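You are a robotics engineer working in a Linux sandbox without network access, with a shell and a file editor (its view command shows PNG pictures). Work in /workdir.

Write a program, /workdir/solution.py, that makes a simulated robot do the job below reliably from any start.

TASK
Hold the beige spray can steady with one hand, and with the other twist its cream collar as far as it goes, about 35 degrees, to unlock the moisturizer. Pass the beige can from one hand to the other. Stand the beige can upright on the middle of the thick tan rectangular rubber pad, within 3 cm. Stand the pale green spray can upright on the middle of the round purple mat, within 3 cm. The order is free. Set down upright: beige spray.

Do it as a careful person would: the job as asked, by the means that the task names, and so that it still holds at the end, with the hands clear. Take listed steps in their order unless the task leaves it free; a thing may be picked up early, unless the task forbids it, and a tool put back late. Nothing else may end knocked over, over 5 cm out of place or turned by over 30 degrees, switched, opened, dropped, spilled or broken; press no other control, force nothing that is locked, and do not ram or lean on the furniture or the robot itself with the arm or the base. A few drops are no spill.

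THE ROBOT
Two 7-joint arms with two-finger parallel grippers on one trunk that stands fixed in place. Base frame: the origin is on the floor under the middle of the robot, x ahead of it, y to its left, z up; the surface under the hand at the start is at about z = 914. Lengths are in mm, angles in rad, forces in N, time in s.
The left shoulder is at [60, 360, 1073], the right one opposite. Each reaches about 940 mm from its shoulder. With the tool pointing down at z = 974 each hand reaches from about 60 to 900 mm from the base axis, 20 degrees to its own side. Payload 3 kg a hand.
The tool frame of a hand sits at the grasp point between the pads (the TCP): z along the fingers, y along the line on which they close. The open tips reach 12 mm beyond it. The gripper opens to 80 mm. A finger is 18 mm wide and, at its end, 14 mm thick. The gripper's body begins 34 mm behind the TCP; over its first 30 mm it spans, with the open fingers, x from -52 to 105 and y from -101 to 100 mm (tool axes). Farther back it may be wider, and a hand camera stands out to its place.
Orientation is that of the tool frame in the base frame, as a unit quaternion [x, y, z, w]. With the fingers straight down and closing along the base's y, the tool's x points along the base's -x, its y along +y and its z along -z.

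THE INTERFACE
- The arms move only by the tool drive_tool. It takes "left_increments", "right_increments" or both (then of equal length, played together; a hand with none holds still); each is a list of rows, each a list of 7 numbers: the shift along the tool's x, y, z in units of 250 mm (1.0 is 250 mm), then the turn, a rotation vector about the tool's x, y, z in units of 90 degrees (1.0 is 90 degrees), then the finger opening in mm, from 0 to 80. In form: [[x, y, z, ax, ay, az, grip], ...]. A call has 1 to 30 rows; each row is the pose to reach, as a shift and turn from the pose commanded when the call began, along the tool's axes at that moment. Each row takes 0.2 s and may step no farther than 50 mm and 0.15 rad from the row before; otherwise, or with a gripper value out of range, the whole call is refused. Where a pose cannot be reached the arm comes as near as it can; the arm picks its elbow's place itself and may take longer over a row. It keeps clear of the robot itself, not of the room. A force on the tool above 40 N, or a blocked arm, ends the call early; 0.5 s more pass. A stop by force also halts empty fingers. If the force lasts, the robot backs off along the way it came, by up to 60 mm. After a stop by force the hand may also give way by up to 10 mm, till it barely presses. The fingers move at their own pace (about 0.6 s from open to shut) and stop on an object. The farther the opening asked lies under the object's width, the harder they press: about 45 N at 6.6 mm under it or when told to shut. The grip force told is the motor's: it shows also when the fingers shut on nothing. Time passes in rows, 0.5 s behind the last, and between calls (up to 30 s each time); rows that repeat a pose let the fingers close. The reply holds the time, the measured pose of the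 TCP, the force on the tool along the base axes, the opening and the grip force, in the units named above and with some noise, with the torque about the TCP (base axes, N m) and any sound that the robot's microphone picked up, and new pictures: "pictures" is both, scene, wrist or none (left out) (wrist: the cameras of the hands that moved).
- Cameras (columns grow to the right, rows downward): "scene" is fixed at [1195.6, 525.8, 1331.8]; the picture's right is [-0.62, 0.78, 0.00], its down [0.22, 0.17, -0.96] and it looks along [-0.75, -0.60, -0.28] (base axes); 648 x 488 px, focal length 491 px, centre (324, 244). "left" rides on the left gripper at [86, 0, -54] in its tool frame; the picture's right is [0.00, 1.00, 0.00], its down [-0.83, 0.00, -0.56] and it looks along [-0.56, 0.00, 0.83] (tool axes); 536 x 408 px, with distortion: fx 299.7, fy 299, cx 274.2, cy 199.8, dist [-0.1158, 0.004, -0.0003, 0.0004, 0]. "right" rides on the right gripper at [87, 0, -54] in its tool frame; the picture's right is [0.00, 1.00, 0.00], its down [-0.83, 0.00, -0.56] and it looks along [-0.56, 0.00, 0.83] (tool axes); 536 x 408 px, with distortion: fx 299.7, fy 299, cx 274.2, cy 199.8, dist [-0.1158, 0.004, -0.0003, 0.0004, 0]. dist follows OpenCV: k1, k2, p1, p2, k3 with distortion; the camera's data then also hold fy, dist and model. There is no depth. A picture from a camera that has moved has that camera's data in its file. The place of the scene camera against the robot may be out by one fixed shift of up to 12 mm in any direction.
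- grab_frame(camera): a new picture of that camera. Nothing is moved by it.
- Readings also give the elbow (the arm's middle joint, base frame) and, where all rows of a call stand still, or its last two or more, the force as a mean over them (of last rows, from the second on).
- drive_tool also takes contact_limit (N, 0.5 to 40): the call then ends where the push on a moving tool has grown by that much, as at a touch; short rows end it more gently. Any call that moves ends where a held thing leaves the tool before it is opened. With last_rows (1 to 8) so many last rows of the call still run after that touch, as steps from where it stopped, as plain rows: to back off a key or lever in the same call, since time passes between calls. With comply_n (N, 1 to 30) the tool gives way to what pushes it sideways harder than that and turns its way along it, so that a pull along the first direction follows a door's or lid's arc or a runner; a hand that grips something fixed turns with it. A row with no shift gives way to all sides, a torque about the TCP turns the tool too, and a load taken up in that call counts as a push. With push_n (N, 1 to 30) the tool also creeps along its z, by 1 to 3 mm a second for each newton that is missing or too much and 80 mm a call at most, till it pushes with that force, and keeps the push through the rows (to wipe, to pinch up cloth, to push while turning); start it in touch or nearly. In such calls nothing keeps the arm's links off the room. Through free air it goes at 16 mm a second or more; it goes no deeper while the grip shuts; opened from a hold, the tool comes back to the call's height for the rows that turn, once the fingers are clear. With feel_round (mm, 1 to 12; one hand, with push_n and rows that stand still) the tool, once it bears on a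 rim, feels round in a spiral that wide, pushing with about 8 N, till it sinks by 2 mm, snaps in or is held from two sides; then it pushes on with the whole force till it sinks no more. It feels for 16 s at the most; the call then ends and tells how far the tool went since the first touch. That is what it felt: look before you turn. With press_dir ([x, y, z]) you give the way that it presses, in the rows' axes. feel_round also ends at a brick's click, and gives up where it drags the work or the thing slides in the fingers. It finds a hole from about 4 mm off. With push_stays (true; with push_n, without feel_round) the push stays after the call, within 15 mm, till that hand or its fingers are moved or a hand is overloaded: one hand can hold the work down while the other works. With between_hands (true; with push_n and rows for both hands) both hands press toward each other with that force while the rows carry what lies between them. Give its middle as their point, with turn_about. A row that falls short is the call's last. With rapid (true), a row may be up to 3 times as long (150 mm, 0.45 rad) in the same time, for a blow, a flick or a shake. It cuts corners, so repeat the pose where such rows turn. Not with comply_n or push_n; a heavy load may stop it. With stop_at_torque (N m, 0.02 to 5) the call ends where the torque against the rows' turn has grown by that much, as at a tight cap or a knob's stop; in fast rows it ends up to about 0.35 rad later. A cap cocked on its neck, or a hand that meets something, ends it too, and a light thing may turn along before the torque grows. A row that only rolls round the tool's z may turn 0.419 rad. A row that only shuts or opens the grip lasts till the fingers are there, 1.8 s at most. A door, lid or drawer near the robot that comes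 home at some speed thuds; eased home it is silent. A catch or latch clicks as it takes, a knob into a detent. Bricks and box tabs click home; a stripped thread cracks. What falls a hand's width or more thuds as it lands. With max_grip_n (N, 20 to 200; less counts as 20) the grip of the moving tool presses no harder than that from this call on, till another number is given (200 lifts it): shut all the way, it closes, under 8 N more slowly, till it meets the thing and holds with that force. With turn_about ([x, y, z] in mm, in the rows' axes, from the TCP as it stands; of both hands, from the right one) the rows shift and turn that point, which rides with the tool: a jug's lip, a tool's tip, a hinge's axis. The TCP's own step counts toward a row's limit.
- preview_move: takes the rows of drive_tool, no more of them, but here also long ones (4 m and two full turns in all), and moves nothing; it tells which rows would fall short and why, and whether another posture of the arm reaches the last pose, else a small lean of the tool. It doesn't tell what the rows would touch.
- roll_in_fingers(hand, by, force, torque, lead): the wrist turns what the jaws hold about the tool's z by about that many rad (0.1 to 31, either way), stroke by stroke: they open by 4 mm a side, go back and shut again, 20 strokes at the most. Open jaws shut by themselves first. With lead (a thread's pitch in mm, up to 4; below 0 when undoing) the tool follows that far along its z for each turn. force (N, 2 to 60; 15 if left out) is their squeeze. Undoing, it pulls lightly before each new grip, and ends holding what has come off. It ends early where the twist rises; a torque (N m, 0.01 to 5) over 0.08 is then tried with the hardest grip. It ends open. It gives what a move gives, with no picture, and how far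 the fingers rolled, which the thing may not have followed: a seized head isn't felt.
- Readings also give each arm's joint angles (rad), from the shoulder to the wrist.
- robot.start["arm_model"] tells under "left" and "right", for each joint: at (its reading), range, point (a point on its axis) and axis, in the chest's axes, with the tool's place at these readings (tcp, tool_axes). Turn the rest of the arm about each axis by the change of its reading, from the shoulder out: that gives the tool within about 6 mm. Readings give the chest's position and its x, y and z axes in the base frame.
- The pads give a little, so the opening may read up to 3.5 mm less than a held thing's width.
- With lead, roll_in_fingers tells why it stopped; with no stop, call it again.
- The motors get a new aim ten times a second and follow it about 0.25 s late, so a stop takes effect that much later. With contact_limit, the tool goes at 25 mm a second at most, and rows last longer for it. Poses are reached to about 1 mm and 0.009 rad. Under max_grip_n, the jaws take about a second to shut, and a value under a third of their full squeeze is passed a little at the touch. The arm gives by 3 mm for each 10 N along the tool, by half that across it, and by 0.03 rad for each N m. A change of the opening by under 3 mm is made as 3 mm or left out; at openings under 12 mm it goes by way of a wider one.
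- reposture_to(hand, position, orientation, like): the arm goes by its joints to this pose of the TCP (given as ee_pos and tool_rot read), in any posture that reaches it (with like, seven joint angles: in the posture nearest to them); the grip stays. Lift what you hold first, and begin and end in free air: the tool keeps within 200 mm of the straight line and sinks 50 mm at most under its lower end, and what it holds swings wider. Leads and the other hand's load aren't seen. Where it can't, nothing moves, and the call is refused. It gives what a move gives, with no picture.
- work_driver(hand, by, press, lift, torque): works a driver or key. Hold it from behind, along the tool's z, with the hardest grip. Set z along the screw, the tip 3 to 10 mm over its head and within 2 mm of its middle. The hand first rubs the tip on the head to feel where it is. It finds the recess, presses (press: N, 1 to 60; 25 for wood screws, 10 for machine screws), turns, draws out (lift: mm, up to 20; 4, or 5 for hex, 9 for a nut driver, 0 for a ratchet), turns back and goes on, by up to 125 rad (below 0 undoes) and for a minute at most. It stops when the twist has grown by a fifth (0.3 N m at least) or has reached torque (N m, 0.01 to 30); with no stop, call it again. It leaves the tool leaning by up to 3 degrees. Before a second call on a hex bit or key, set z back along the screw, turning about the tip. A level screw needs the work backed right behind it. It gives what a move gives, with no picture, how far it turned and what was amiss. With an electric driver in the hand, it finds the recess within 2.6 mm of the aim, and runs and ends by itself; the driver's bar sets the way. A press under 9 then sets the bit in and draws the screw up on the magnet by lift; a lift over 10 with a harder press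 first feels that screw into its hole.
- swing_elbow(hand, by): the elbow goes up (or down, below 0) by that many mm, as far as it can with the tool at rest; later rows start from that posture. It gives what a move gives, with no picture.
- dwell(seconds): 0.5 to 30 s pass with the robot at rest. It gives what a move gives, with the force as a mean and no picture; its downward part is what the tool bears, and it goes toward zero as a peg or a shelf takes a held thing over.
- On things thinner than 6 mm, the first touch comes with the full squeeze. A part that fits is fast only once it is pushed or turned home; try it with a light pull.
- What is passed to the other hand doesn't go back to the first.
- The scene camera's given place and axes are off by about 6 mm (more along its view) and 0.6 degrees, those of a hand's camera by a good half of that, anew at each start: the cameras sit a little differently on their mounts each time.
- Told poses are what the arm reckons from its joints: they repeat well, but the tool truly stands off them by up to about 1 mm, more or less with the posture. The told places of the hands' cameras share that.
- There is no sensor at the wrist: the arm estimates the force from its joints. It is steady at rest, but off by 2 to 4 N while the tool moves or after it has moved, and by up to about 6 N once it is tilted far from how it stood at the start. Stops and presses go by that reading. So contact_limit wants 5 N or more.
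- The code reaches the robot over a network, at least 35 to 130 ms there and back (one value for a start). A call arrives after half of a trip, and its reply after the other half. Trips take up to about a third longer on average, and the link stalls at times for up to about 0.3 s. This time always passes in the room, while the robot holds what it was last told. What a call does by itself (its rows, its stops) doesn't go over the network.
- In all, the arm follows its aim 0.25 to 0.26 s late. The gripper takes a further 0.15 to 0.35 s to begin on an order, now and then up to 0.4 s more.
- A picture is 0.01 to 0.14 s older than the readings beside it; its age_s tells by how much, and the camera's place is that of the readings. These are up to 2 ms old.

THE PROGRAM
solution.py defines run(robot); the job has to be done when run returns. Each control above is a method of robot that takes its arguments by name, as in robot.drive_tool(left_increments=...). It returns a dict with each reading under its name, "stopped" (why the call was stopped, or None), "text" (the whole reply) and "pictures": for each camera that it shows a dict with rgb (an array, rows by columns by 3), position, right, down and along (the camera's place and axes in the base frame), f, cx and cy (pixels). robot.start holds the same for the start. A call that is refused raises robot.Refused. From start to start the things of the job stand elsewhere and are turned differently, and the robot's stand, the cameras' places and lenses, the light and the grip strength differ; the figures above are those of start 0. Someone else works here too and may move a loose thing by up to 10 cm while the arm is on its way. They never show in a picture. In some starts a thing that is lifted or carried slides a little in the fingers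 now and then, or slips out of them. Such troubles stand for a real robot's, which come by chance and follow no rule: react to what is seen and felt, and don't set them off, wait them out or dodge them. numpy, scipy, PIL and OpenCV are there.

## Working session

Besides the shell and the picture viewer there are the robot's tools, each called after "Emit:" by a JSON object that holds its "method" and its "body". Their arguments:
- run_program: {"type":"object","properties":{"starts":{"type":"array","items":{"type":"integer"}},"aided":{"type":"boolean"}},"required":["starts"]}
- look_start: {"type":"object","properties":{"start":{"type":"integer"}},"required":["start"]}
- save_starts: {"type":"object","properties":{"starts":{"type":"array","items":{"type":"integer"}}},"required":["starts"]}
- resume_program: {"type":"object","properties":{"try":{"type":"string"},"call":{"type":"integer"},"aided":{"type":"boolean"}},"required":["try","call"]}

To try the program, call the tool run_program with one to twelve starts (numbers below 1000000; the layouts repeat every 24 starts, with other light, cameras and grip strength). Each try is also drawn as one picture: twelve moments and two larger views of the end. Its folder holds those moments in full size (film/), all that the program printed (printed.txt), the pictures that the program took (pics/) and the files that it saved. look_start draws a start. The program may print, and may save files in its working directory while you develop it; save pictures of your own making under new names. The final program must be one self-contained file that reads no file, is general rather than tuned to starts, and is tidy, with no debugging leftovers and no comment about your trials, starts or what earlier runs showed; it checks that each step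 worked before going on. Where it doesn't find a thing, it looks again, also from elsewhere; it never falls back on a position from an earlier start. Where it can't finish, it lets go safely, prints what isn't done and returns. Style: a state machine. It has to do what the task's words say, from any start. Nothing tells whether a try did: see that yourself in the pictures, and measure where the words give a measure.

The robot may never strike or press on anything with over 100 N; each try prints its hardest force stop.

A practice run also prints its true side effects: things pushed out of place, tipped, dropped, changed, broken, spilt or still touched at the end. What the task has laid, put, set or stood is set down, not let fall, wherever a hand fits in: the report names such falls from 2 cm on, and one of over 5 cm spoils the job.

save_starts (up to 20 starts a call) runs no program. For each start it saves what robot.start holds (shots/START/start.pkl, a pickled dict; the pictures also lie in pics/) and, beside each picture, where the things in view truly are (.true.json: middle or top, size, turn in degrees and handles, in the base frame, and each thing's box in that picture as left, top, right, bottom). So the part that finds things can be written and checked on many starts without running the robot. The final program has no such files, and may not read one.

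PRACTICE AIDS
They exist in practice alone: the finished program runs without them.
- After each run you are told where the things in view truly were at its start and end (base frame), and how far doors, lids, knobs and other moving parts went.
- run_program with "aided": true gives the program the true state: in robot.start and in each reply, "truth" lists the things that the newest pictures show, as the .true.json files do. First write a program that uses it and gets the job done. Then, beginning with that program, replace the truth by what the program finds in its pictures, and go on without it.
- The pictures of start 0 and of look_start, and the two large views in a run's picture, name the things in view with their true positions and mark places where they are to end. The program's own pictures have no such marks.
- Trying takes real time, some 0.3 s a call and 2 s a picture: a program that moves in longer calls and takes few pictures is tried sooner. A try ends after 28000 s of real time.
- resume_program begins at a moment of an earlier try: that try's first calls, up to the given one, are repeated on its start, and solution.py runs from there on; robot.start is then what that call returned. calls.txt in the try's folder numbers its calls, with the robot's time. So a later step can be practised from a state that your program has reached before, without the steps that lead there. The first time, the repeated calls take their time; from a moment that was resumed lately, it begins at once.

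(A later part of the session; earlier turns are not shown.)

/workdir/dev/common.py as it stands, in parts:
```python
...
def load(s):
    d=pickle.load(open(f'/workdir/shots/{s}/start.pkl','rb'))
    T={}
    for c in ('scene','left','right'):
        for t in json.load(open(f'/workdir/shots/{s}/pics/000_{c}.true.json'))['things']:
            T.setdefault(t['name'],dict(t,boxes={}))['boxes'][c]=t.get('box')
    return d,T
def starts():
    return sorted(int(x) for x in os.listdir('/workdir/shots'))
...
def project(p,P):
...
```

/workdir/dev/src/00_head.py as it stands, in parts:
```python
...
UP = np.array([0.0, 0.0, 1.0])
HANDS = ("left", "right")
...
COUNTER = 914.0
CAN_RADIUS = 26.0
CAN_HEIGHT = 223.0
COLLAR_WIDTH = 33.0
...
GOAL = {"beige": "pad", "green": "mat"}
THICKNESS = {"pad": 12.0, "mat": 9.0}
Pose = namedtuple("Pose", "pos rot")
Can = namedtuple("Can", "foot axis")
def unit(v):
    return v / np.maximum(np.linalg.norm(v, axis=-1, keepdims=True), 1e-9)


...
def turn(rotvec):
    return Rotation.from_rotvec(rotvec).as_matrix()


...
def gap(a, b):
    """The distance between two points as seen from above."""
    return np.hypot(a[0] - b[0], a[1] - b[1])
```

View /workdir/runs/005_start9/film.png

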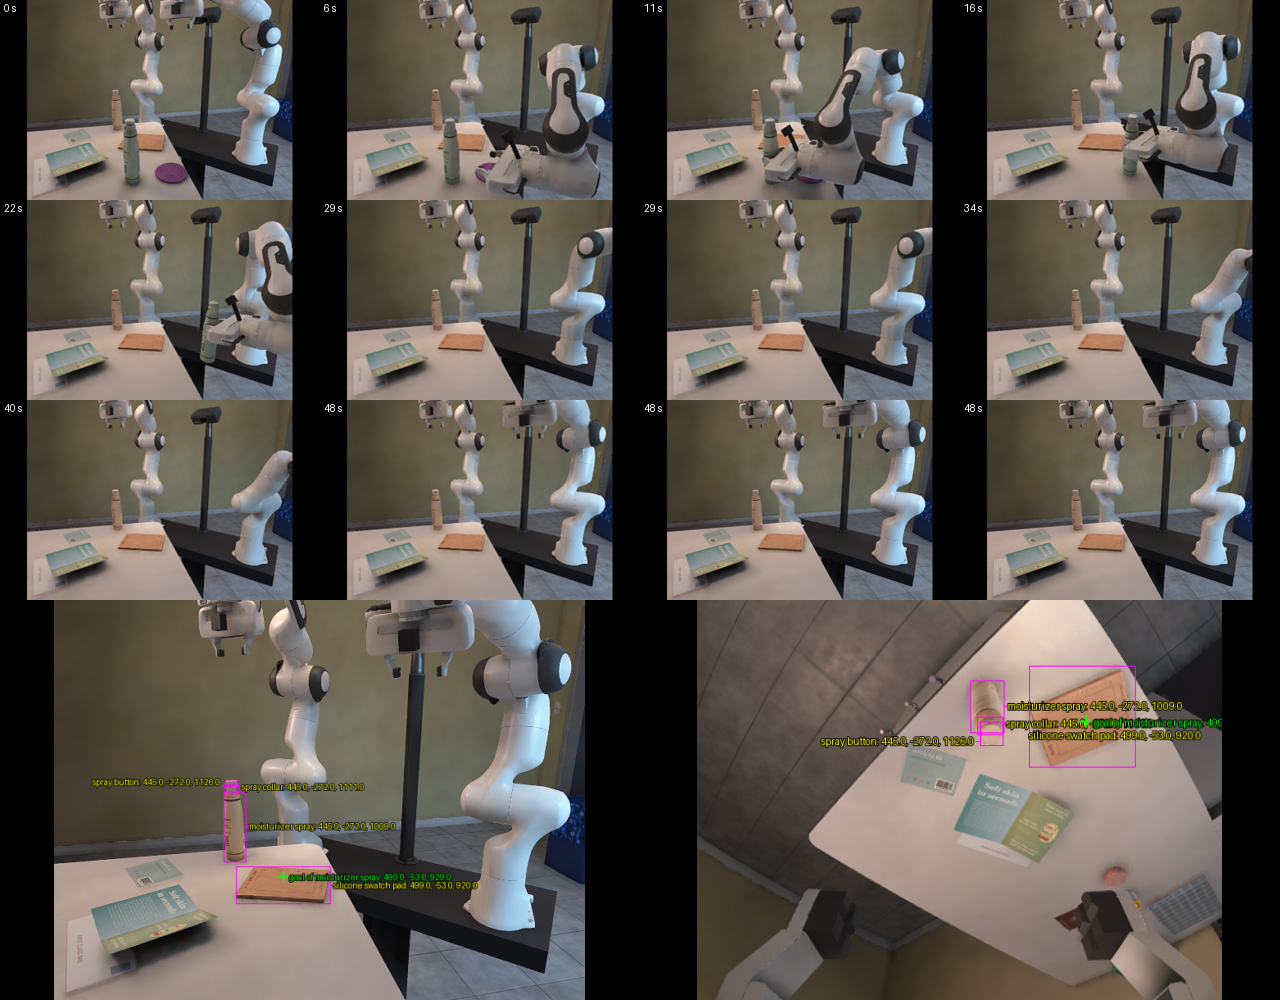

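```bash
cd /workdir/runs; for s in 4 5 6 7 8 9 10 11 12 13 14 15; do echo -n "$s: "; grep held 005_start$s/trace.txt | sed -E 's/.*held ([0-9.]+) \[ *(-?[0-9.]+) .*/\1\/\2/' | tr '\n' ' '; echo; done; grep -h "collar width" 005*/trace.txt | cut -c1-20 | tr '\n' ' '; grep -h "turned.*stopped" 005*/trace.txt | awk '{print $2,$NF}' | tr '\n' ' '
```

```text
4: 51.2/-99.5 51.2/-100.3 51.2/-99.6 51.2/-100.3 51.2/-110.9 51.2/-111.2 51.2/-111.4 51.2/-112. 51.2/-112. 51.2/-111.5 51.2/-111.4 51.3/-73. 51.3/-72.8 
5: 51.1/-99.2 51.1/-99.4 50.3/-139. 49.9/-138.9 49.9/-139.8 49.9/-139.8 51.1/-111. 51.1/-110.7 49.1/-152.9 48.8/-152.8 48.8/-153. 48.0/-153.8 47.6/-154.1 53.4/-90.1 53.4/-90.6 53.4/-90.3 53.4/-90.5 
6: 51.5/-99.3 51.5/-100. 51.5/-99.5 51.5/-99.9 51.5/-110.6 51.5/-111.1 51.5/-110.8 51.5/-110.8 51.5/-110.9 51.5/-110.6 51.5/-110.6 51.5/-71.2 51.5/-70.6 
7: 51.2/-99.8 51.2/-100.5 51.2/-100.1 51.2/-100.3 51.2/-111.6 51.2/-112.2 51.2/-112. 51.2/-112. 51.2/-112.6 51.2/-111.9 51.2/-112.5 51.2/-72.3 51.2/-72. 
8: 51.4/-98.1 51.4/-98.8 51.4/-99.4 51.4/-99.3 51.4/-111. 51.4/-111.6 51.4/-110.9 51.4/-110.9 51.4/-111.5 51.4/-111.2 51.4/-111.2 51.2/-71.5 51.2/-71.5 
9: 51.2/-99.1 49.3/-140.8 49.3/-140. 49.3/-140.4 49.3/-140.3 49.3/-139.9 48.4/-144.3 48.4/-144.6 
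10: 51.2/-99.2 51.2/-99.2 51.2/-99.1 51.2/-99.9 51.0/-111.1 51.0/-111.5 51.0/-111. 51.0/-110.9 51.0/-111.6 51.0/-111.5 51.0/-111.6 51.0/-71.2 51.0/-71. 
11: 51.3/-98.7 51.3/-98.8 51.3/-99.4 51.3/-99. 51.3/-110.3 51.3/-111.5 51.3/-111.1 51.3/-110.5 51.3/-111.4 51.3/-111.2 51.3/-111.3 51.3/-71.6 51.3/-71.6 
12: 51.2/-99.5 51.2/-100.3 51.2/-100.2 51.2/-99.4 51.4/-110.6 51.4/-111.2 51.0/-119.6 51.0/-119.5 51.0/-119.6 51.0/-119.1 51.0/-119.3 51.4/-78.2 51.4/-78.6 
13: 51.2/-99.3 51.2/-100.2 51.2/-100.7 51.2/-99.4 51.2/-110.5 51.2/-110.7 51.2/-111.3 51.2/-110.9 51.2/-110.9 51.2/-110.3 51.2/-110.8 51.2/-71. 51.2/-70.7 
14: 51.5/-98.4 51.5/-98.5 51.5/-99. 51.5/-98.7 51.5/-111.2 51.5/-111.2 51.5/-111.5 51.5/-111.6 51.5/-111.9 51.5/-111.7 51.5/-111.4 51.3/-72.2 51.3/-71.6 
15: 51.2/-98.8 51.2/-99.1 51.2/-99.3 51.2/-100.1 51.2/-110.4 51.2/-111.4 51.2/-111.4 51.2/-111.2 51.2/-111. 51.2/-111.3 51.2/-111.4 51.4/-71.9 51.4/-71.2 
collar width 32.5 [- collar width 32.8 [- collar width 32.6 [0 collar width 32.2 [- collar width 32.3 [  collar width 32.9 [1 collar width 32.6 [- collar width 33.5 [- collar width 33.0 [  collar width 32.9 [  collar width 32.8 [- 35.9 click 35.5 click 36.7 click 35.1 click 35.4 click 35.5 click 36.4 click 0.8 None 35.5 click 38.9 click 36.6 click 
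```

```bash
cd /workdir/dev; cat >> common.py <<'E'
def runlog(run):
    st,log=pickle.load(open(f'/workdir/runs/{run}/log.pkl','rb'))
    for n,k,r in log:
        for p in (r.get('pictures') or {}).values():
            if p['rgb'].ndim<3: p['rgb']=cv2.imdecode(p['rgb'],1)
    return st,log
NAMES={'beige':'moisturizer spray','green':'aloe moisturizer spray','pad':'silicone swatch pad','mat':'silicone trivet'}
E
cat > colour.py <<'E'
from common import *
np.set_printoptions(precision=2,suppress=True,linewidth=160)
def feat(rgb):
    L=np.log(rgb.astype('f4')+12); return np.stack([L[...,0]-L[...,1],L[...,1]-L[...,2],L.mean(-1)],-1)
def samp(p,F,P):
    u,v=project(p,P); ok=(u>1)&(v>1)&(u<F.shape[1]-2)&(v<F.shape[0]-2)
    return F[v[ok].round().astype(int),u[ok].round().astype(int)]
X,Y=np.meshgrid(np.arange(400,1000,15.),np.arange(-300,400,15.)); G=np.stack([X,Y,0*X+914],-1).reshape(-1,3)
G=G[(G[:,1]<G[:,0]-350)]
res={}
for s in starts():
    d,T=load(s)
    for c,p in d['pictures'].items():
        F=feat(cv2.GaussianBlur(p['rgb'],(0,0),1)); w=np.median(samp(p,F,G),0)
        res.setdefault(('white',c[0]=='s'),[]).append(w)
        for n,t in NAMES.items():
            ce=np.array(T[t]['centre'])
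            P=ce+np.linspace(-50,50,20)[:,None]*[0,0,1] if n in('beige','green') else ce+np.random.uniform(-35,35,(30,3))*[1,1,0]
            f=samp(p,F,P)
            if len(f)>15: res.setdefault((n,c[0]=='s'),[]).append(np.median(f,0)-w)
for k in sorted(res):
    a=np.array(res[k]); print(k,len(a),*(np.percentile(a,q,axis=0) for q in (0,5,50,95,100)))
st,log=runlog('005_start4')
from scipy.spatial.transform import Rotation as Rot
print(log[1][2].keys())
last=st
for n,k,r in log[:45]:
    if 'left_ee_pos' in r: last=r
    for h,p in (r.get('pictures') or {}).items():
        if h!='scene': print(n,h,r.get('t'),p['age_s'],Rot.from_quat(last[h+'_tool_rot']).as_matrix().T@(p['position']-last[h+'_ee_pos']),end=' | ')
E
python3 colour.py
```

```text
('beige', False) 72 [ 0.    0.05 -0.38] [ 0.04  0.06 -0.28] [ 0.09  0.12 -0.11] [0.15 0.16 0.02] [0.18 0.19 0.12]
('beige', True) 40 [ 0.05  0.08 -0.38] [ 0.07  0.09 -0.31] [ 0.11  0.14 -0.15] [0.16 0.17 0.01] [0.19 0.2  0.07]
('green', False) 71 [-0.17  0.   -1.24] [-0.09  0.06 -0.23] [-0.04  0.09 -0.1 ] [0.   0.12 0.05] [0.02 0.13 0.09]
('green', True) 40 [-0.18  0.02 -0.49] [-0.14  0.03 -0.42] [-0.07  0.08 -0.26] [-0.03  0.12  0.03] [-0.01  0.14  0.08]
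('mat', False) 74 [-0.06 -0.57 -0.73] [-0.02 -0.56 -0.64] [ 0.42 -0.54 -0.51] [ 0.45  0.03 -0.09] [0.46 0.07 0.04]
('mat', True) 40 [ 0.05 -0.52 -0.7 ] [ 0.07 -0.51 -0.65] [ 0.34 -0.45 -0.5 ] [ 0.41 -0.32 -0.24] [ 0.42 -0.13 -0.15]
('pad', False) 79 [ 0.17  0.15 -0.24] [ 0.21  0.15 -0.2 ] [ 0.22  0.18 -0.08] [0.25 0.2  0.02] [0.25 0.21 0.13]
('pad', True) 40 [ 0.15  0.08 -0.2 ] [ 0.17  0.11 -0.18] [ 0.22  0.18 -0.09] [0.25 0.21 0.02] [0.25 0.22 0.09]
('white', False) 80 [-0.04 -0.05  4.77] [-0.01 -0.03  4.9 ] [0.05 0.02 5.07] [0.1  0.08 5.29] [0.16 0.09 5.45]
('white', True) 40 [-0.03 -0.06  4.91] [-0.01 -0.03  4.93] [0.04 0.01 5.1 ] [0.1  0.07 5.29] [0.11 0.09 5.33]
dict_keys(['stopped', 'text', 'taken', 'truth', 'pictures'])
grab_frame left None 0.05 [ 86.86   0.44 -53.63] | grab_frame left None 0.044 [ 86.6    0.71 -53.79] | grab_frame left None 0.038 [ 86.66   0.44 -53.61] | grab_frame left None 0.019 [ 86.67   0.54 -53.59] | grab_frame left None 0.041 [ 86.72   0.5  -53.5 ] | grab_frame left None 0.04 [ 86.71   0.56 -53.74] | grab_frame left None 0.021 [ 86.91   0.63 -53.93] | grab_frame left None 0.047 [ 86.58   0.7  -53.6 ] | grab_frame left None 0.028 [ 86.58   0.31 -53.71] | grab_frame right None 0.045 [ 86.7    1.07 -52.8 ] | grab_frame right None 0.037 [ 86.63   0.67 -52.04] | grab_frame right None 0.018 [ 86.36   0.77 -52.28] | grab_frame right None 0.045 [ 86.55   0.51 -52.47] | grab_frame right None 0.026 [ 86.57   0.42 -52.57] | grab_frame right None 0.032 [ 86.4    0.51 -52.12] | grab_frame right None 0.042 [ 86.48   0.13 -52.27] | grab_frame left None 0.045 [ 86.97  -0.65 -53.89] | grab_frame right None 0.029 [ 86.55   0.05 -52.12] | grab_frame left None 0.03 [ 86.88  -0.26 -53.49] | 
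```

```bash
cd /workdir/dev; cat > src/10_vision.py <<'E'
# ---------------------------------------------------------------- seeing

# Hues as (log red/green, log green/blue), counted from the counter's white.
HUE = {"beige": (0.10, 0.13), "green": (-0.05, 0.09), "pad": (0.22, 0.18), "mat": (0.40, -0.52)}
# The can's radius over its height, and the heights of its dark band and its thin dark ring.
PROFILE = np.array([[0, 22.0], [4, 25.0], [10, 26.0], [120, 26.0], [140, 24.8], [168, 21.5], [183, 19.6],
                    [190, 17.2], [208, 16.8], [211, 15.6], [CAN_HEIGHT, 15.6]])
BAND = (168.5, 173.3)
RING = (16.6, 18.6)
PAD_HALF = (100.0, 75.0)
MAT_RADIUS = 58.0
# The corner where a finger's black pad meets its white body, in the tool frame with the jaws shut.
PAD_CORNER = np.array([8.8, 9.5, -4.2])
AREA_X, AREA_Y = (150.0, 1080.0), (-560.0, 640.0)


def area_grid(step):
    x, y = np.meshgrid(np.arange(*AREA_X, step), np.arange(*AREA_Y, step), indexing="ij")
    return np.stack([x, y, np.full_like(x, COUNTER)], axis=-1)


def sample(image, pixels):
    """Reads an image at an array of pixel places of shape (rows, columns, 2)."""
    pixels = pixels.astype(np.float32)
    return np.concatenate([cv2.remap(image, pixels[first:first + 30000], None, cv2.INTER_LINEAR,
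                                     borderMode=cv2.BORDER_REPLICATE)
                           for first in range(0, len(pixels), 30000)])


class View:
    """One picture of a hand camera, taken from `position`."""

    def __init__(self, picture, position):
        self.picture, self.position = picture, position
        self.axes = np.array([picture["right"], picture["down"], picture["along"]]).T
        smooth = cv2.GaussianBlur(picture["rgb"].astype(np.float32), (0, 0), 0.7)
        red, green, blue = np.moveaxis(np.log(smooth + 12.0), -1, 0)
        self.colour = np.dstack([red - green, green - blue, (red + green + blue) / 3])
        self.slopes = {}
        self.hue = cv2.GaussianBlur(self.colour[..., :2], (0, 0), 1.0) - self._white()

    def _white(self):
        pixels, seen = self.project(area_grid(15.0))
        colours = sample(self.colour, pixels)[seen]
        colours = colours[np.hypot(colours[:, 0] - 0.04, colours[:, 1] - 0.01) < 0.16]
        if len(colours) < 30:
            return np.float32([0.04, 0.01])
        return np.median(colours[colours[:, 2] >= np.median(colours[:, 2]), :2], axis=0)

    def project(self, points):
        """Pixel places of the points, and whether they lie in the picture."""
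        p = self.picture
        local = (points - self.position) @ self.axes
        flat = local[..., :2] / np.maximum(local[..., 2:], 1.0)
        square = (flat ** 2).sum(axis=-1, keepdims=True)
        k1, k2 = p.get("dist", (0.0, 0.0))[:2]
        bounded = np.minimum(square, 2.0)
        pixels = flat * (1 + k1 * bounded + k2 * bounded ** 2) * (p["f"], p.get("fy", p["f"])) + (p["cx"], p["cy"])
        rows, columns = self.colour.shape[:2]
        return pixels, (local[..., 2] > 5.0) & (pixels > 1).all(-1) & (pixels < (columns - 2, rows - 2)).all(-1)

    def likeness(self, name):
        """An image that is 1 where the hue is the thing's and 0 where it is not."""
        wanted = np.float32(HUE[name])
        size = np.linalg.norm(wanted)
        along = self.hue @ wanted / size ** 2
        aside = np.abs(self.hue @ np.float32([wanted[1], -wanted[0]])) / size
        return (np.clip(3.0 * along - 1.0, 0, 1) * np.clip(5.0 - 2.0 * along, 0, 1)
                * np.clip(2.0 - aside / (0.035 + 0.12 * size), 0, 1)).astype(np.float32)

    def contrast(self, points, tangents, blur):
        """The step in colour across lines through the points, the step along them, and whether they are seen."""
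        if blur not in self.slopes:
            image = cv2.GaussianBlur(self.colour, (0, 0), blur) * np.float32([2.0, 2.0, 1.0]) * (2.5 * blur)
            self.slopes[blur] = np.gradient(image, axis=(1, 0))
        pixels, seen = self.project(points)
        way = unit(self.project(points + tangents)[0] - pixels)
        by_column, by_row = (sample(slope, pixels) for slope in self.slopes[blur])
        return (by_column * way[..., 1:] - by_row * way[..., :1],
                by_column * way[..., :1] + by_row * way[..., 1:], seen)


def climb(score, start, spread, blurs, count=160):
    """Maximises score(batch, blur) around `start` by drawing, keeping the best and drawing closer."""
    random = np.random.default_rng(0)
    best, scatter = np.array(start, float), np.diag(np.square(spread))
    for blur in blurs:
        batch = np.vstack([best, random.multivariate_normal(best, scatter, count)])
        elite = batch[np.argsort(-score(batch, blur))[:count // 8]]
        offsets = elite - best
        scatter = 0.8 * offsets.T @ offsets / len(elite) + 0.15 * scatter
        best = elite[:count // 16].mean(axis=0)
    return best


def find_mount(picture, tool, opening):
    """Where a hand's camera truly sits in the tool frame, from where it shows the two finger pads."""
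    view = View(picture, np.array(picture["position"]))
    points, tangents, signs = [], [], []
    for side in (-1.0, 1.0):
        corner = (PAD_CORNER + (0.0, opening / 2, 0.0)) * (1.0, side, 1.0)
        for way, length, sign in (((0, 0, 1.0), 11.0, -side), ((-1.0, 0, 0), 14.0, side)):
            for step in np.linspace(1.0, length, 10):
                points.append(tool.pos + tool.rot @ (corner + np.multiply(way, step)))
                tangents.append(tool.rot @ way)
                signs.append(sign)

    def score(shifts, blur):
        across, _, _ = view.contrast(np.array(points) - (shifts @ tool.rot.T)[:, None], np.array(tangents), blur)
        return np.sqrt(np.maximum((across[..., 2] * signs).reshape(-1, 4, 10).mean(axis=2), 0.0)).mean(axis=1)

    shifts = np.array(list(itertools.product(np.arange(-10.0, 10.1, 1.0), repeat=3)))
    shift = climb(score, shifts[score(shifts, 2.0).argmax()], [0.7] * 3, [1.0] * 6)
    told = tool.rot.T @ (view.position - tool.pos)
    return told + shift if score(shift[None], 1.0)[0] > 0.45 else told


def find_flat(view, name):
    """The middle of the pad's or the mat's top, and the share of its outline that was found."""
    cell = 3.0
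    grid = area_grid(cell) + UP * THICKNESS[name] / 2
    pixels, seen = view.project(grid)
    ground = ((sample(view.likeness(name), pixels) - 0.5) * seen).astype(np.float32)
    x, y = np.mgrid[-46:47, -46:47] * cell
    outlines = [np.hypot(x, y) - MAT_RADIUS] if name == "mat" else [
        np.maximum(np.abs(x * np.cos(a) + y * np.sin(a)) - PAD_HALF[0], np.abs(y * np.cos(a) - x * np.sin(a)) - PAD_HALF[1])
        for a in np.radians(np.arange(0, 180, 4))]
    best = (None, 0.0)
    for outside in outlines:
        inner, outer = (outside > -14) & (outside <= 0), (outside > 0) & (outside < 12)
        match = cv2.filter2D(ground, -1, np.float32(inner / inner.sum() - outer / outer.sum()),
                             borderType=cv2.BORDER_CONSTANT)
        place = np.unravel_index(match.argmax(), match.shape)
        if match[place] > best[1]:
            best = (grid[place] + UP * THICKNESS[name] / 2, float(match[place]))
    return best


def can_surface(view, cans, heights, bearings=None):
    """Points on a batch of cans with their outward normals: on the outline, or at bearings from the camera."""
    foot, axis = cans.foot[:, None], cans.axis[:, None]
    to_camera = view.position - foot
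    camera_height = (to_camera * axis).sum(axis=-1)
    to_camera = to_camera - camera_height[..., None] * axis
    front = unit(to_camera)
    radius = np.interp(heights, *PROFILE.T)
    slope = (np.interp(heights + 2, *PROFILE.T) - np.interp(heights - 2, *PROFILE.T)) / 4
    limit = np.arccos(np.clip((radius - slope * (heights - camera_height)) / np.linalg.norm(to_camera, axis=-1), -1, 1))
    angle = (limit * bearings)[..., None]
    outward = front * np.cos(angle) + np.cross(axis, front) * np.sin(angle)
    return foot + axis * heights[:, None] + outward * radius[:, None], outward


def can_edges(view, cans, blur):
    """For a batch of cans: how plainly outline, band and ring show, each with its share in the picture."""
    def plain(step):
        return step / (np.abs(step) + 0.12)

    def mean(values, seen):
        return (values * seen).sum(axis=1) / np.maximum(seen.sum(axis=1), 1), seen.mean(axis=1)

    heights = np.repeat(np.r_[np.linspace(12, 182, 22), 195, 201, 206, 215], 2)
    points, _ = can_surface(view, cans, heights, np.resize([-1.0, 1.0], len(heights)))
    across, along, seen = view.contrast(points, cans.axis[:, None], blur)
    found = [mean(plain(np.maximum(np.linalg.norm(across, axis=-1) - np.linalg.norm(along, axis=-1), 0.0)), seen)]
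    for stripe in (BAND, RING):
        heights = np.repeat(stripe, 9)
        points, outward = can_surface(view, cans, heights, np.tile(np.linspace(-0.75, 0.75, 9), 2))
        across, _, seen = view.contrast(points, np.cross(cans.axis[:, None], outward), blur)
        found.append(mean(plain(across[..., 2] * np.repeat([-1.0, 1.0], 9)), seen))
    return np.array(found)


def edge_score(views, cans, blur):
    """The evidence for each can of a batch; what is out of the picture counts neither for nor against."""
    total = 0.0
    for view in views:
        plainness, share = np.moveaxis(can_edges(view, cans, blur), 1, 0)
        total = total + np.array([1.0, 0.5, 0.15]) @ ((plainness - np.array([[0.35], [0.25], [0.1]])) * share)
    return total


def colour_score(view, cans, likeness):
    """For a batch of cans: the likeness on them, and the likeness just beside them."""
    heights = np.repeat(np.linspace(25, 160, 7), 2)
    sides = np.resize([-1.0, 1.0], len(heights))
    points, outward = can_surface(view, cans, heights, sides)
    found = []
    for offset in (-13.0, 11.0):
        pixels, seen = view.project(points + outward * offset)
        found.append((sample(likeness, pixels) * seen).mean(axis=1))
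    return found


def batch_of(can):
    return Can(can.foot[None], can.axis[None])


def fit_can(views, guess, spread, blurs):
    """Fits a can's pose to the pictures. Each row of `spread` is a way it may differ: (shift, turn)."""
    spread = np.array(spread, float)

    def cans(batch):
        change = batch @ spread
        axis = turn(change[:, 3:]) @ guess.axis
        return Can(guess.foot + change[:, :3] + (guess.axis - axis) * CAN_MIDDLE, axis)

    def score(batch, blur):
        return edge_score(views, cans(batch), blur) - 0.002 * (batch ** 2).sum(axis=1)

    best = cans(climb(score, np.zeros(len(spread)), np.ones(len(spread)), blurs)[None])
    return Can(best.foot[0], best.axis[0])


def resting_spread(shift, swing):
    return [[shift, 0, 0, 0, 0, 0], [0, shift, 0, 0, 0, 0], [0, 0, 0.15 * shift, 0, 0, 0], [0, 0, 0, 0, 0, swing]]


def find_can(view, name, places):
    """The best match for a can among candidate poses, with a rating from 0 to 1."""
    likeness = view.likeness(name)
    on, beside = colour_score(view, places, likeness)
    rough = on - 0.6 * beside
    best = (None, 0.0)
    for _ in range(4):
        index = int(rough.argmax())
        if rough[index] < 0.2:
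            break
        guess = Can(places.foot[index], places.axis[index])
        rough[(np.linalg.norm(places.foot - guess.foot, axis=1) < 25) & (places.axis @ guess.axis > 0.9)] = 0.0
        can = fit_can([view], guess, resting_spread(12.0, 0.1), [3.0] * 3 + [1.8] * 3 + [1.0] * 5)
        rating = rate_can(view, name, can, likeness)
        if rating > best[1]:
            best = (can, rating)
    return best


def rate_can(view, name, can, likeness):
    (outline, outline_share), (band, band_share), _ = can_edges(view, batch_of(can), 1.0)[..., 0]
    on, _ = colour_score(view, batch_of(can), likeness)
    return float(np.cbrt(outline * outline_share * max(band, 0.0) * band_share * on[0]))


def standing_places(step=7.0, height=COUNTER):
    feet = area_grid(step).reshape(-1, 3) + UP * (height - COUNTER)
    return Can(feet, np.tile(UP, (len(feet), 1)))


E
sed -i 's/^CAN_HEIGHT = 223.0/CAN_HEIGHT = 223.0\nCAN_MIDDLE = 100.0/' src/00_head.py
cat > tv1.py <<'E'
from common import *
import time,sys
exec(''.join(open(f).read() for f in ('src/00_head.py','src/10_vision.py')))
np.set_printoptions(precision=1,suppress=True,linewidth=160)
def tool(r,h): return Pose(np.array(r[h+'_ee_pos']),Rotation.from_quat(r[h+'_tool_rot']).as_matrix())
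if __name__=='__main__':
  for s in starts():
    d,T=load(s); line=f'{s:2d} '
    for h in HANDS:
        t=tool(d,h); m=find_mount(d['pictures'][h],t,d[h+'_grip_width'])
        v=View(d['pictures'][h],t.pos+t.rot@m)
        if s<3: print(m)
        for n in NAMES:
            if n in GOAL: c,q=find_can(v,n,standing_places()); c=c and c.foot
            else: c,q=find_flat(v,n)
            e=gap(c,T[NAMES[n]]['centre']) if c is not None else -1
            line+=f' {n[0]} {q:.2f} {e:4.0f}{"!" if e>20 and q>.3 else " "}'
        line+=' |'
    print(line)
E
time python3 tv1.py
```

```text
[ 82.5   1.3 -47.6]
[ 90.2  -0.4 -53.8]
 0  b 0.63    3  g 0.54    2  p 0.60    2  m 0.80    1  | b 0.32    6  g 0.43    7  p 0.56    2  m 0.85    4  |
[ 86.6   3.3 -48.2]
[ 91.8   0.3 -55.7]
 1  b 0.68    7  g 0.46    3  p 0.86    6  m 0.80    6  | b 0.55    0  g 0.50    5  p 0.91    1  m 0.85    3  |
[ 84.1  -2.5 -54.4]
[ 82.   -0.1 -46.7]
 2  b 0.20  265  g 0.45    1  p 0.80    3  m 0.89    4  | b 0.21  130  g 0.55    2  p 0.80    3  m 0.76    8  |
 3  b 0.26  341  g 0.53    3  p 0.85    6  m 0.86    3  | b 0.32   12  g 0.19  350  p 0.83    1  m 0.08  931  |
 4  b 0.67    4  g 0.56    1  p 0.90    3  m 0.45    1  | b 0.39    9  g 0.00   -1  p 0.86    1  m 0.85    3  |
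 5  b 0.25  295  g 0.63    2  p 0.85    0  m 0.46    2  | b 0.22   13  g 0.67    7  p 0.84    4  m 0.32    4  |
 6  b 0.68    6  g 0.60   11  p 0.74    3  m 0.89    4  | b 0.30    6  g 0.45    2  p 0.79    2  m 0.67    2  |
 7  b 0.42    3  g 0.59    5  p 0.88    4  m 0.90    2  | b 0.38    4  g 0.63    2  p 0.87    6  m 0.84    3  |
 8  b 0.42    4  g 0.48    3  p 0.85    4  m 0.77    6  | b 0.16  242  g 0.67    3  p 0.85    4  m 0.41    4  |
 9  b 0.61    3  g 0.51    2  p 0.88    4  m 0.84    4  | b 0.38    1  g 0.62    4  p 0.89    3  m 0.86    3  |
10  b 0.63    3  g 0.62    7  p 0.86    3  m 0.84    5  | b 0.26   11  g 0.63    4  p 0.86    3  m 0.85    6  |
11  b 0.67    3  g 0.61    2  p 0.89    3  m 0.88    3  | b 0.51    2  g 0.30   48  p 0.85    1  m 0.87    2  |
12  b 0.20  292  g 0.57    4  p 0.87    4  m 0.81    4  | b 0.24  205  g 0.64    3  p 0.87    4  m 0.83    4  |
13  b 0.67    3  g 0.59    5  p 0.89    3  m 0.84    4  | b 0.34    3  g 0.31   77! p 0.83    2  m 0.86    3  |
14  b 0.66    1  g 0.65    4  p 0.86    0  m 0.38    5  | b 0.26    6  g 0.63    3  p 0.83    0  m 0.54    3  |
15  b 0.72    3  g 0.58    4  p 0.80    3  m 0.86    2  | b 0.63    0  g 0.21  323  p 0.54    3  m 0.86    1  |
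16  b 0.68    2  g 0.51    3  p 0.82    2  m 0.89    4  | b 0.47    2  g 0.66    3  p 0.84    2  m 0.38    1  |
17  b 0.68    8  g 0.65    9  p 0.75    5  m 0.84   13  | b 0.59    5  g 0.17  362  p 0.23   58  m 0.08   53  |
18  b 0.71    2  g 0.57    1  p 0.60    2  m 0.89    4  | b 0.54    2  g 0.62    4  p 0.58    3  m 0.75    7  |
19  b 0.68    3  g 0.58    3  p 0.55    4  m 0.85    8  | b 0.47    2  g 0.67    5  p 0.67    4  m 0.74    8  |
20  b 0.68    4  g 0.53    5  p 0.89    5  m 0.81    9  | b 0.29    1  g 0.25  301  p 0.58    2  m 0.28    1  |
21  b 0.69    2  g 0.54    3  p 0.89    2  m 0.54    4  | b 0.41    3  g 0.00   -1  p 0.88    6  m 0.84   10  |
22  b 0.17  167  g 0.50    2  p 0.85    1  m 0.60    2  | b 0.45    0  g 0.62    6  p 0.84    1  m 0.85    2  |
23  b 0.70    6  g 0.51    1  p 0.63    6  m 0.66    4  | b 0.45    2  g 0.13  346  p 0.51    3  m 0.84    6  |
24  b 0.61    2  g 0.52    6  p 0.56    4  m 0.87    4  | b 0.40    3  g 0.59    4  p 0.91    4  m 0.81    5  |
25  b 0.71    5  g 0.52    1  p 0.87    4  m 0.85    5  | b 0.52    2  g 0.65    1  p 0.91    1  m 0.85    1  |
26  b 0.21  264  g 0.35   34! p 0.81    1  m 0.85    4  | b 0.19    5  g 0.53    6  p 0.86    5  m 0.58   15  |
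27  b 0.28   51  g 0.55    1  p 0.87    2  m 0.83    3  | b 0.33    4  g 0.00   -1  p 0.84    3  m 0.30    7  |
28  b 0.70    4  g 0.64    2  p 0.90    2  m 0.43    5  | b 0.19  161  g 0.67    4  p 0.87    1  m 0.86    4  |
29  b 0.63    1  g 0.61    1  p 0.85    0  m 0.43    2  | b 0.32   11  g 0.67    2  p 0.86    0  m 0.40    5  |
30  b 0.68    1  g 0.57    5  p 0.86    2  m 0.85    1  | b 0.44    1  g 0.61    7  p 0.37    1  m 0.08  695  |
31  b 0.62    3  g 0.55    3  p 0.86    3  m 0.78    3  | b 0.41    1  g 0.65    3  p 0.84    2  m 0.83    1  |
32  b 0.37    2  g 0.52    3  p 0.86    3  m 0.81    3  | b 0.29  266  g 0.68    6  p 0.85    6  m 0.49   16  |
33  b 0.65    2  g 0.58    5  p 0.91    2  m 0.88    4  | b 0.45    0  g 0.63    3  p 0.87    4  m 0.84    4  |
34  b 0.59    1  g 0.52    5  p 0.84    0  m 0.77    5  | b 0.38    1  g 0.58    2  p 0.80    3  m 0.79    2  |
35  b 0.65    5  g 0.60    6  p 0.86    5  m 0.86    2  | b 0.53    3  g 0.24  120  p 0.83    2  m 0.85    3  |
36  b 0.24    3  g 0.52    5  p 0.88    5  m 0.77    7  | b 0.42    1  g 0.60    0  p 0.88    2  m 0.81    1  |
37  b 0.67    2  g 0.64    5  p 0.82    2  m 0.86    4  | b 0.49    2  g 0.62   11  p 0.34    4  m 0.27    8  |
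38  b 0.15  337  g 0.60    2  p 0.66    3  m 0.44    2  | b 0.33  227! g 0.20  348  p 0.79    4  m 0.48    8  |
39  b 0.71    8  g 0.60    3  p 0.50    3  m 0.86    7  | b 0.62    1  g 0.67    4  p 0.75    0  m 0.84    5  |
real	1m29.098s
user	1m25.574s
sys	0m3.110s
```

```bash
cd /workdir/dev; python3 - <<'E'
s=open('src/10_vision.py').read()
s=s.replace('''        """The step in colour across lines through the points, the step along them, and whether they are seen."""
        if blur not in self.slopes:
            image = cv2.GaussianBlur(self.colour, (0, 0), blur) * np.float32([2.0, 2.0, 1.0]) * (2.5 * blur)
            self.slopes[blur] = np.gradient(image, axis=(1, 0))
''','''        """The steps in colour across and along lines through the points, blurred by so many mm; and which are seen."""
        distance = np.linalg.norm(points.reshape(-1, 3).mean(axis=0) - self.position)
        sigma = 2.0 ** (np.round(2 * np.log2(np.clip(blur * self.picture["f"] / distance, 1.0, 16.0))) / 2)
        if sigma not in self.slopes:
            image = cv2.GaussianBlur(self.colour, (0, 0), sigma) * np.float32([2.0, 2.0, 1.0]) * np.float32(2.5 * sigma)
            self.slopes[sigma] = np.gradient(image, axis=(1, 0))
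''').replace("self.slopes[blur])","self.slopes[sigma])")
s=s.replace("score(shifts, 2.0).argmax()], [0.7] * 3, [1.0] * 6)","score(shifts, 0.7).argmax()], [0.7] * 3, [0.3] * 6)").replace("score(shift[None], 1.0)","score(shift[None], 0.3)")
s=s.replace("def fit_can(views, guess, spread, blurs):","def fit_can(views, guess, spread):").replace("np.ones(len(spread)), blurs)[None])","np.ones(len(spread)), BLURS)[None])")
s=s.replace("resting_spread(12.0, 0.1), [3.0] * 3 + [1.8] * 3 + [1.0] * 5)","resting_spread(10.0, 0.1))")
s=s.replace("batch_of(can), 1.0)[..., 0]","batch_of(can), 1.0)[..., 0]")
s=s.replace("AREA_X, AREA_Y =","BLURS = (4.0, 4.0, 2.8, 2.8, 2.0, 2.0, 1.4, 1.4, 1.0, 1.0, 0.7, 0.7, 0.5, 0.5)\nAREA_X, AREA_Y =")
s=s.replace('''    on, _ = colour_score(view, batch_of(can), likeness)
    return float(np.cbrt(outline * outline_share * max(band, 0.0) * band_share * on[0]))
''','''    on, beside = colour_score(view, batch_of(can), likeness)
    return float(np.cbrt(outline * outline_share * max(band, 0.0) * band_share * max(on[0] - 0.5 * beside[0], 0.0)))


def fit_held(views, guess, tool):
    """The pose of a can that was last seen as `guess` and may since have slid or swung in the fingers."""
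    _, closing, ahead = tool.rot.T
    changes = np.array(list(itertools.product(np.arange(-10.0, 76.0, 1.5), (-4.0, 0.0, 4.0), (-0.1, -0.05, 0.0, 0.05, 0.1))))
    swing = turn(changes[:, 2:] * closing)
    feet = guess.foot - changes[:, :1] * guess.axis - tool.pos
    cans = Can(tool.pos + np.einsum("nij,nj->ni", swing, feet) + changes[:, 1:2] * ahead, swing @ guess.axis)
    best = edge_score(views, cans, 1.4).argmax()
    still = np.zeros(3)
    spread = [[*3.0 * guess.axis, *still], [*3.0 * ahead, *still], [*1.5 * closing, *still],
              [*still, *0.05 * closing], [*still, *0.04 * ahead]]
    fits = [fit_can(views, start, spread, BLURS[4:]) for start in (guess, Can(cans.foot[best], cans.axis[best]))]
    return max(fits, key=lambda can: edge_score(views, batch_of(can), 0.7)[0])
''')
s=s.replace("def fit_can(views, guess, spread):","def fit_can(views, guess, spread, blurs=BLURS):").replace("np.ones(len(spread)), BLURS)[None])","np.ones(len(spread)), blurs)[None])")
open('src/10_vision.py','w').write(s)
E
cat > tv2.py <<'E'
from tv1 import *
np.set_printoptions(precision=1,suppress=True,linewidth=200)
def true_can(r,name):
    T={t['name']:t for t in r['truth']}
    b=T.get(NAMES[name]); c=T.get({'beige':'spray collar','green':'aloe spray collar'}[name])
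    if b is None: return None
    ax=unit(np.array(c['axis'],float)) if c else UP
    return Can(np.array(b['centre'])-ax*95.3,ax)
def frames(run):
    st,log=runlog(run); last=st
    M={h:find_mount(st['pictures'][h],tool(st,h),st[h+'_grip_width']) for h in HANDS}
    for i,(n,k,r) in enumerate(log):
        if 'left_ee_pos' in r: last=r
        for h,p in (r.get('pictures') or {}).items():
            if h=='scene': continue
            t=tool(last,h); yield i+1,h,t,View(p,t.pos+t.rot@M[h]),r,last
def err(t,c,tc,h=100):
    return np.r_[t.rot.T@(c.foot+c.axis*h-tc.foot-tc.axis*h),np.degrees(t.rot.T@np.cross(tc.axis,c.axis))[1:]]
if __name__=='__main__':
  res={}
  for run in sys.argv[1:]:
    prev={}
    for i,h,t,v,r,last in frames(run):
        for name in GOAL:
            tc=true_can(r,name)
            if tc is None or tc.foot[2]<800: continue
            loc=t.rot.T@(tc.foot-t.pos); w=last[h+'_grip_width']
            if abs(t.rot[2,2])<.5 and abs(loc[1])<30 and loc[2]<170:
                if 44<w<56:
                    g=prev.get(h,Can(t.rot.T@(tc.foot-t.pos),t.rot.T@tc.axis))
                    c=fit_held([v],Can(t.pos+t.rot@g.foot,t.rot@g.axis),t); prev[h]=Can(t.rot.T@(c.foot-t.pos),t.rot.T@c.axis)
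                    kind='held%d'%(round(-loc[0]/40)*40)
                elif tc.foot[2]<930:
                    prev.pop(h,None)
                    c,q=find_can(v,name,standing_places(height=tc.foot[2]) if loc[2]>30 else Can((tc.foot+[3,2,0])[None],UP[None])); kind='side%d'%(round(loc[2]/60)*60)
                    if c is None: print(run,i,kind,'none'); continue
                else: continue
                e=err(t,c,tc); E=can_edges(v,batch_of(c),.7)[...,0]; q=rate_can(v,name,c,v.likeness(name))
                res.setdefault(kind,[]).append(np.r_[e,q*10,E[0,0]*10,E[1,0]*10])
                if np.abs(e).max()>3.5: print(run,i,kind,name,e,'q %.2f'%q,E.ravel()*10)
  for k in sorted(res):
    a=np.array(res[k]); print(k,len(a),'mean',np.median(a,0),'sd',a.std(0),'min',a.min(0)[5:])
E
time python3 tv2.py 005_start4 005_start5 005_start6 005_start7 005_start9 005_start12 005_start13 005_start15
```

```text
005_start4 2 side120 green [ 24.  -42.5 366.8   0.    0. ] q 0.31 [ 3.1  7.9  2.1 10.  -0.  10. ]
005_start4 6 side0 none
005_start4 18 side120 green [ 22.5  43.3 360.1   0.    0. ] q 0.26 [ 2.6  8.1  1.6 10.   0.1 10. ]
005_start4 58 held80 beige [ 3.7 -0.1  0.4 -0.9 -0.4] q 0.00 [6.5 5.8 0.  0.  0.  0. ]
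005_start4 60 held80 beige [ 3.9 -0.1 -0.2 -0.8 -0.3] q 0.00 [6.4 5.8 0.  0.  0.  0. ]
005_start4 64 side120 none
005_start5 2 side120 green [ 24.2  41.  335.9   0.    0. ] q 0.19 [ 2.9  7.7  1.6  5.  -0.1 10. ]
005_start5 4 side60 green [ 27.6  69.7 354.7   0.    0. ] q 0.17 [ 3.3  7.7  4.2  1.1  0.1 10. ]
005_start5 6 side0 none
005_start5 12 held120 green [36.8 -4.6 -0.  -2.5  4.3] q 0.25 [ 4.8  6.3  4.4 10.   0.   0. ]
005_start5 22 side120 green [ 47.3  71.7 383.6   0.    0. ] q 0.27 [ 2.   8.5  2.7 10.   0.  10. ]
005_start5 38 held160 beige [ 5.1  2.8  6.9  6.9 -1.1] q 0.45 [ 5.7  6.7  5.8 10.   0.   0. ]
005_start5 53 side120 beige [ 0.1 -0.7  1.4 -0.6  6.9] q 0.48 [ 3.2  8.1  3.4 10.   0.5 10. ]
005_start5 59 side120 beige [ 0.7 11.1 -5.2 -2.9 -6.5] q 0.41 [ 2.  10.   6.8 10.   0.7 10. ]
005_start6 2 side120 green [ 20.9  23.3 237.5   0.    0. ] q 0.27 [ 2.5  8.1  1.4 10.   0.  10. ]
005_start6 4 side60 green [ 20.5 -52.4 258.4   0.    0. ] q 0.27 [ 2.2  8.1  2.1 10.  -0.1 10. ]
005_start6 18 side120 none
005_start6 58 held80 beige [-3.8 -0.3  1.2  0.8  0.4] q 0.00 [6.3 7.7 0.  0.  0.  0. ]
005_start6 64 side120 none
005_start7 2 side120 none
005_start7 6 side0 none
005_start7 18 side120 none
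005_start7 65 side120 none
005_start9 2 side120 green [ 23.3 432.7 364.1   0.    0. ] q 0.16 [ 2.6  9.2  0.2 10.   0.1 10. ]
005_start9 4 side60 none
005_start9 6 side0 none
005_start9 10 held160 green [-1.  -1.4  4.6  3.   0.6] q 0.14 [ 5.8  6.9  7.4 10.   0.   0. ]
005_start12 18 side120 green [  3.8  17.3 127.9   0.    0. ] q 0.28 [ 2.4  8.5  2.5 10.   0.  10. ]
005_start12 24 side120 beige [ 0.3 -1.4  4.   0.   0. ] q 0.79 [ 6.   9.2  7.8 10.   3.7 10. ]
005_start12 28 side0 none
005_start12 34 held120 beige [ 2.2 -0.3  4.9  4.   0.7] q 0.60 [ 5.1  7.7  7.  10.   0.   0. ]
005_start12 37 held120 beige [ 1.1 -1.1  4.4  3.5  1.2] q 0.53 [ 5.1  7.5  7.  10.   0.   0. ]
005_start12 47 held120 beige [-0.4 -1.2  4.7  2.4  1.1] q 0.45 [ 5.3  7.3  6.9 10.   0.   0. ]
005_start12 59 held80 beige [-15.5  -0.7   0.6   2.3   0.4] q 0.50 [ 6.7  6.5  3.5 10.   0.   0. ]
005_start12 61 held80 beige [-15.1  -0.3   0.7   2.3   0.3] q 0.49 [ 6.6  6.5  3.5 10.   0.   0. ]
005_start12 65 side120 none
005_start13 6 side0 none
005_start13 64 side120 none
005_start15 6 side0 none
005_start15 28 side0 none
005_start15 64 side120 none
held120 60 mean [ 1.2  0.1  0.   0.5 -0.   4.7  6.2  7.6] sd [4.7 0.8 1.3 1.  0.7 1.7 0.6 0.8] min [0.  4.8 4.4]
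held160 10 mean [ 1.   0.4  1.3  1.8 -0.1  2.8  5.9  6. ] sd [1.8 1.1 2.7 2.  0.5 1.6 0.4 0.7] min [0.  5.7 5.1]
held80 33 mean [0.5 0.  0.4 0.2 0.  3.2 6.3 8.3] sd [4.1 0.4 0.6 0.7 0.3 2.3 0.4 3.9] min [0.  5.2 0. ]
side0 7 mean [ 0.9 -0.   0.1  0.   0.   5.2  5.5  7.7] sd [0.6 0.4 0.7 0.  0.  0.4 0.5 0.4] min [4.3 5.  7.2]
side120 22 mean [1.5 0.5 2.6 0.  0.  7.  5.4 8. ] sd [ 12.5  91.  152.1   0.6   2.    2.3   1.6   3.1] min [1.6 2.  0.2]
side60 14 mean [1.4 0.2 1.5 0.  0.  7.3 5.6 8.4] sd [  8.1  23.3 108.3   0.    0.    1.9   1.2   1.9] min [1.7 2.2 2.1]
real	0m52.073s
user	0m50.418s
sys	0m1.294s
```

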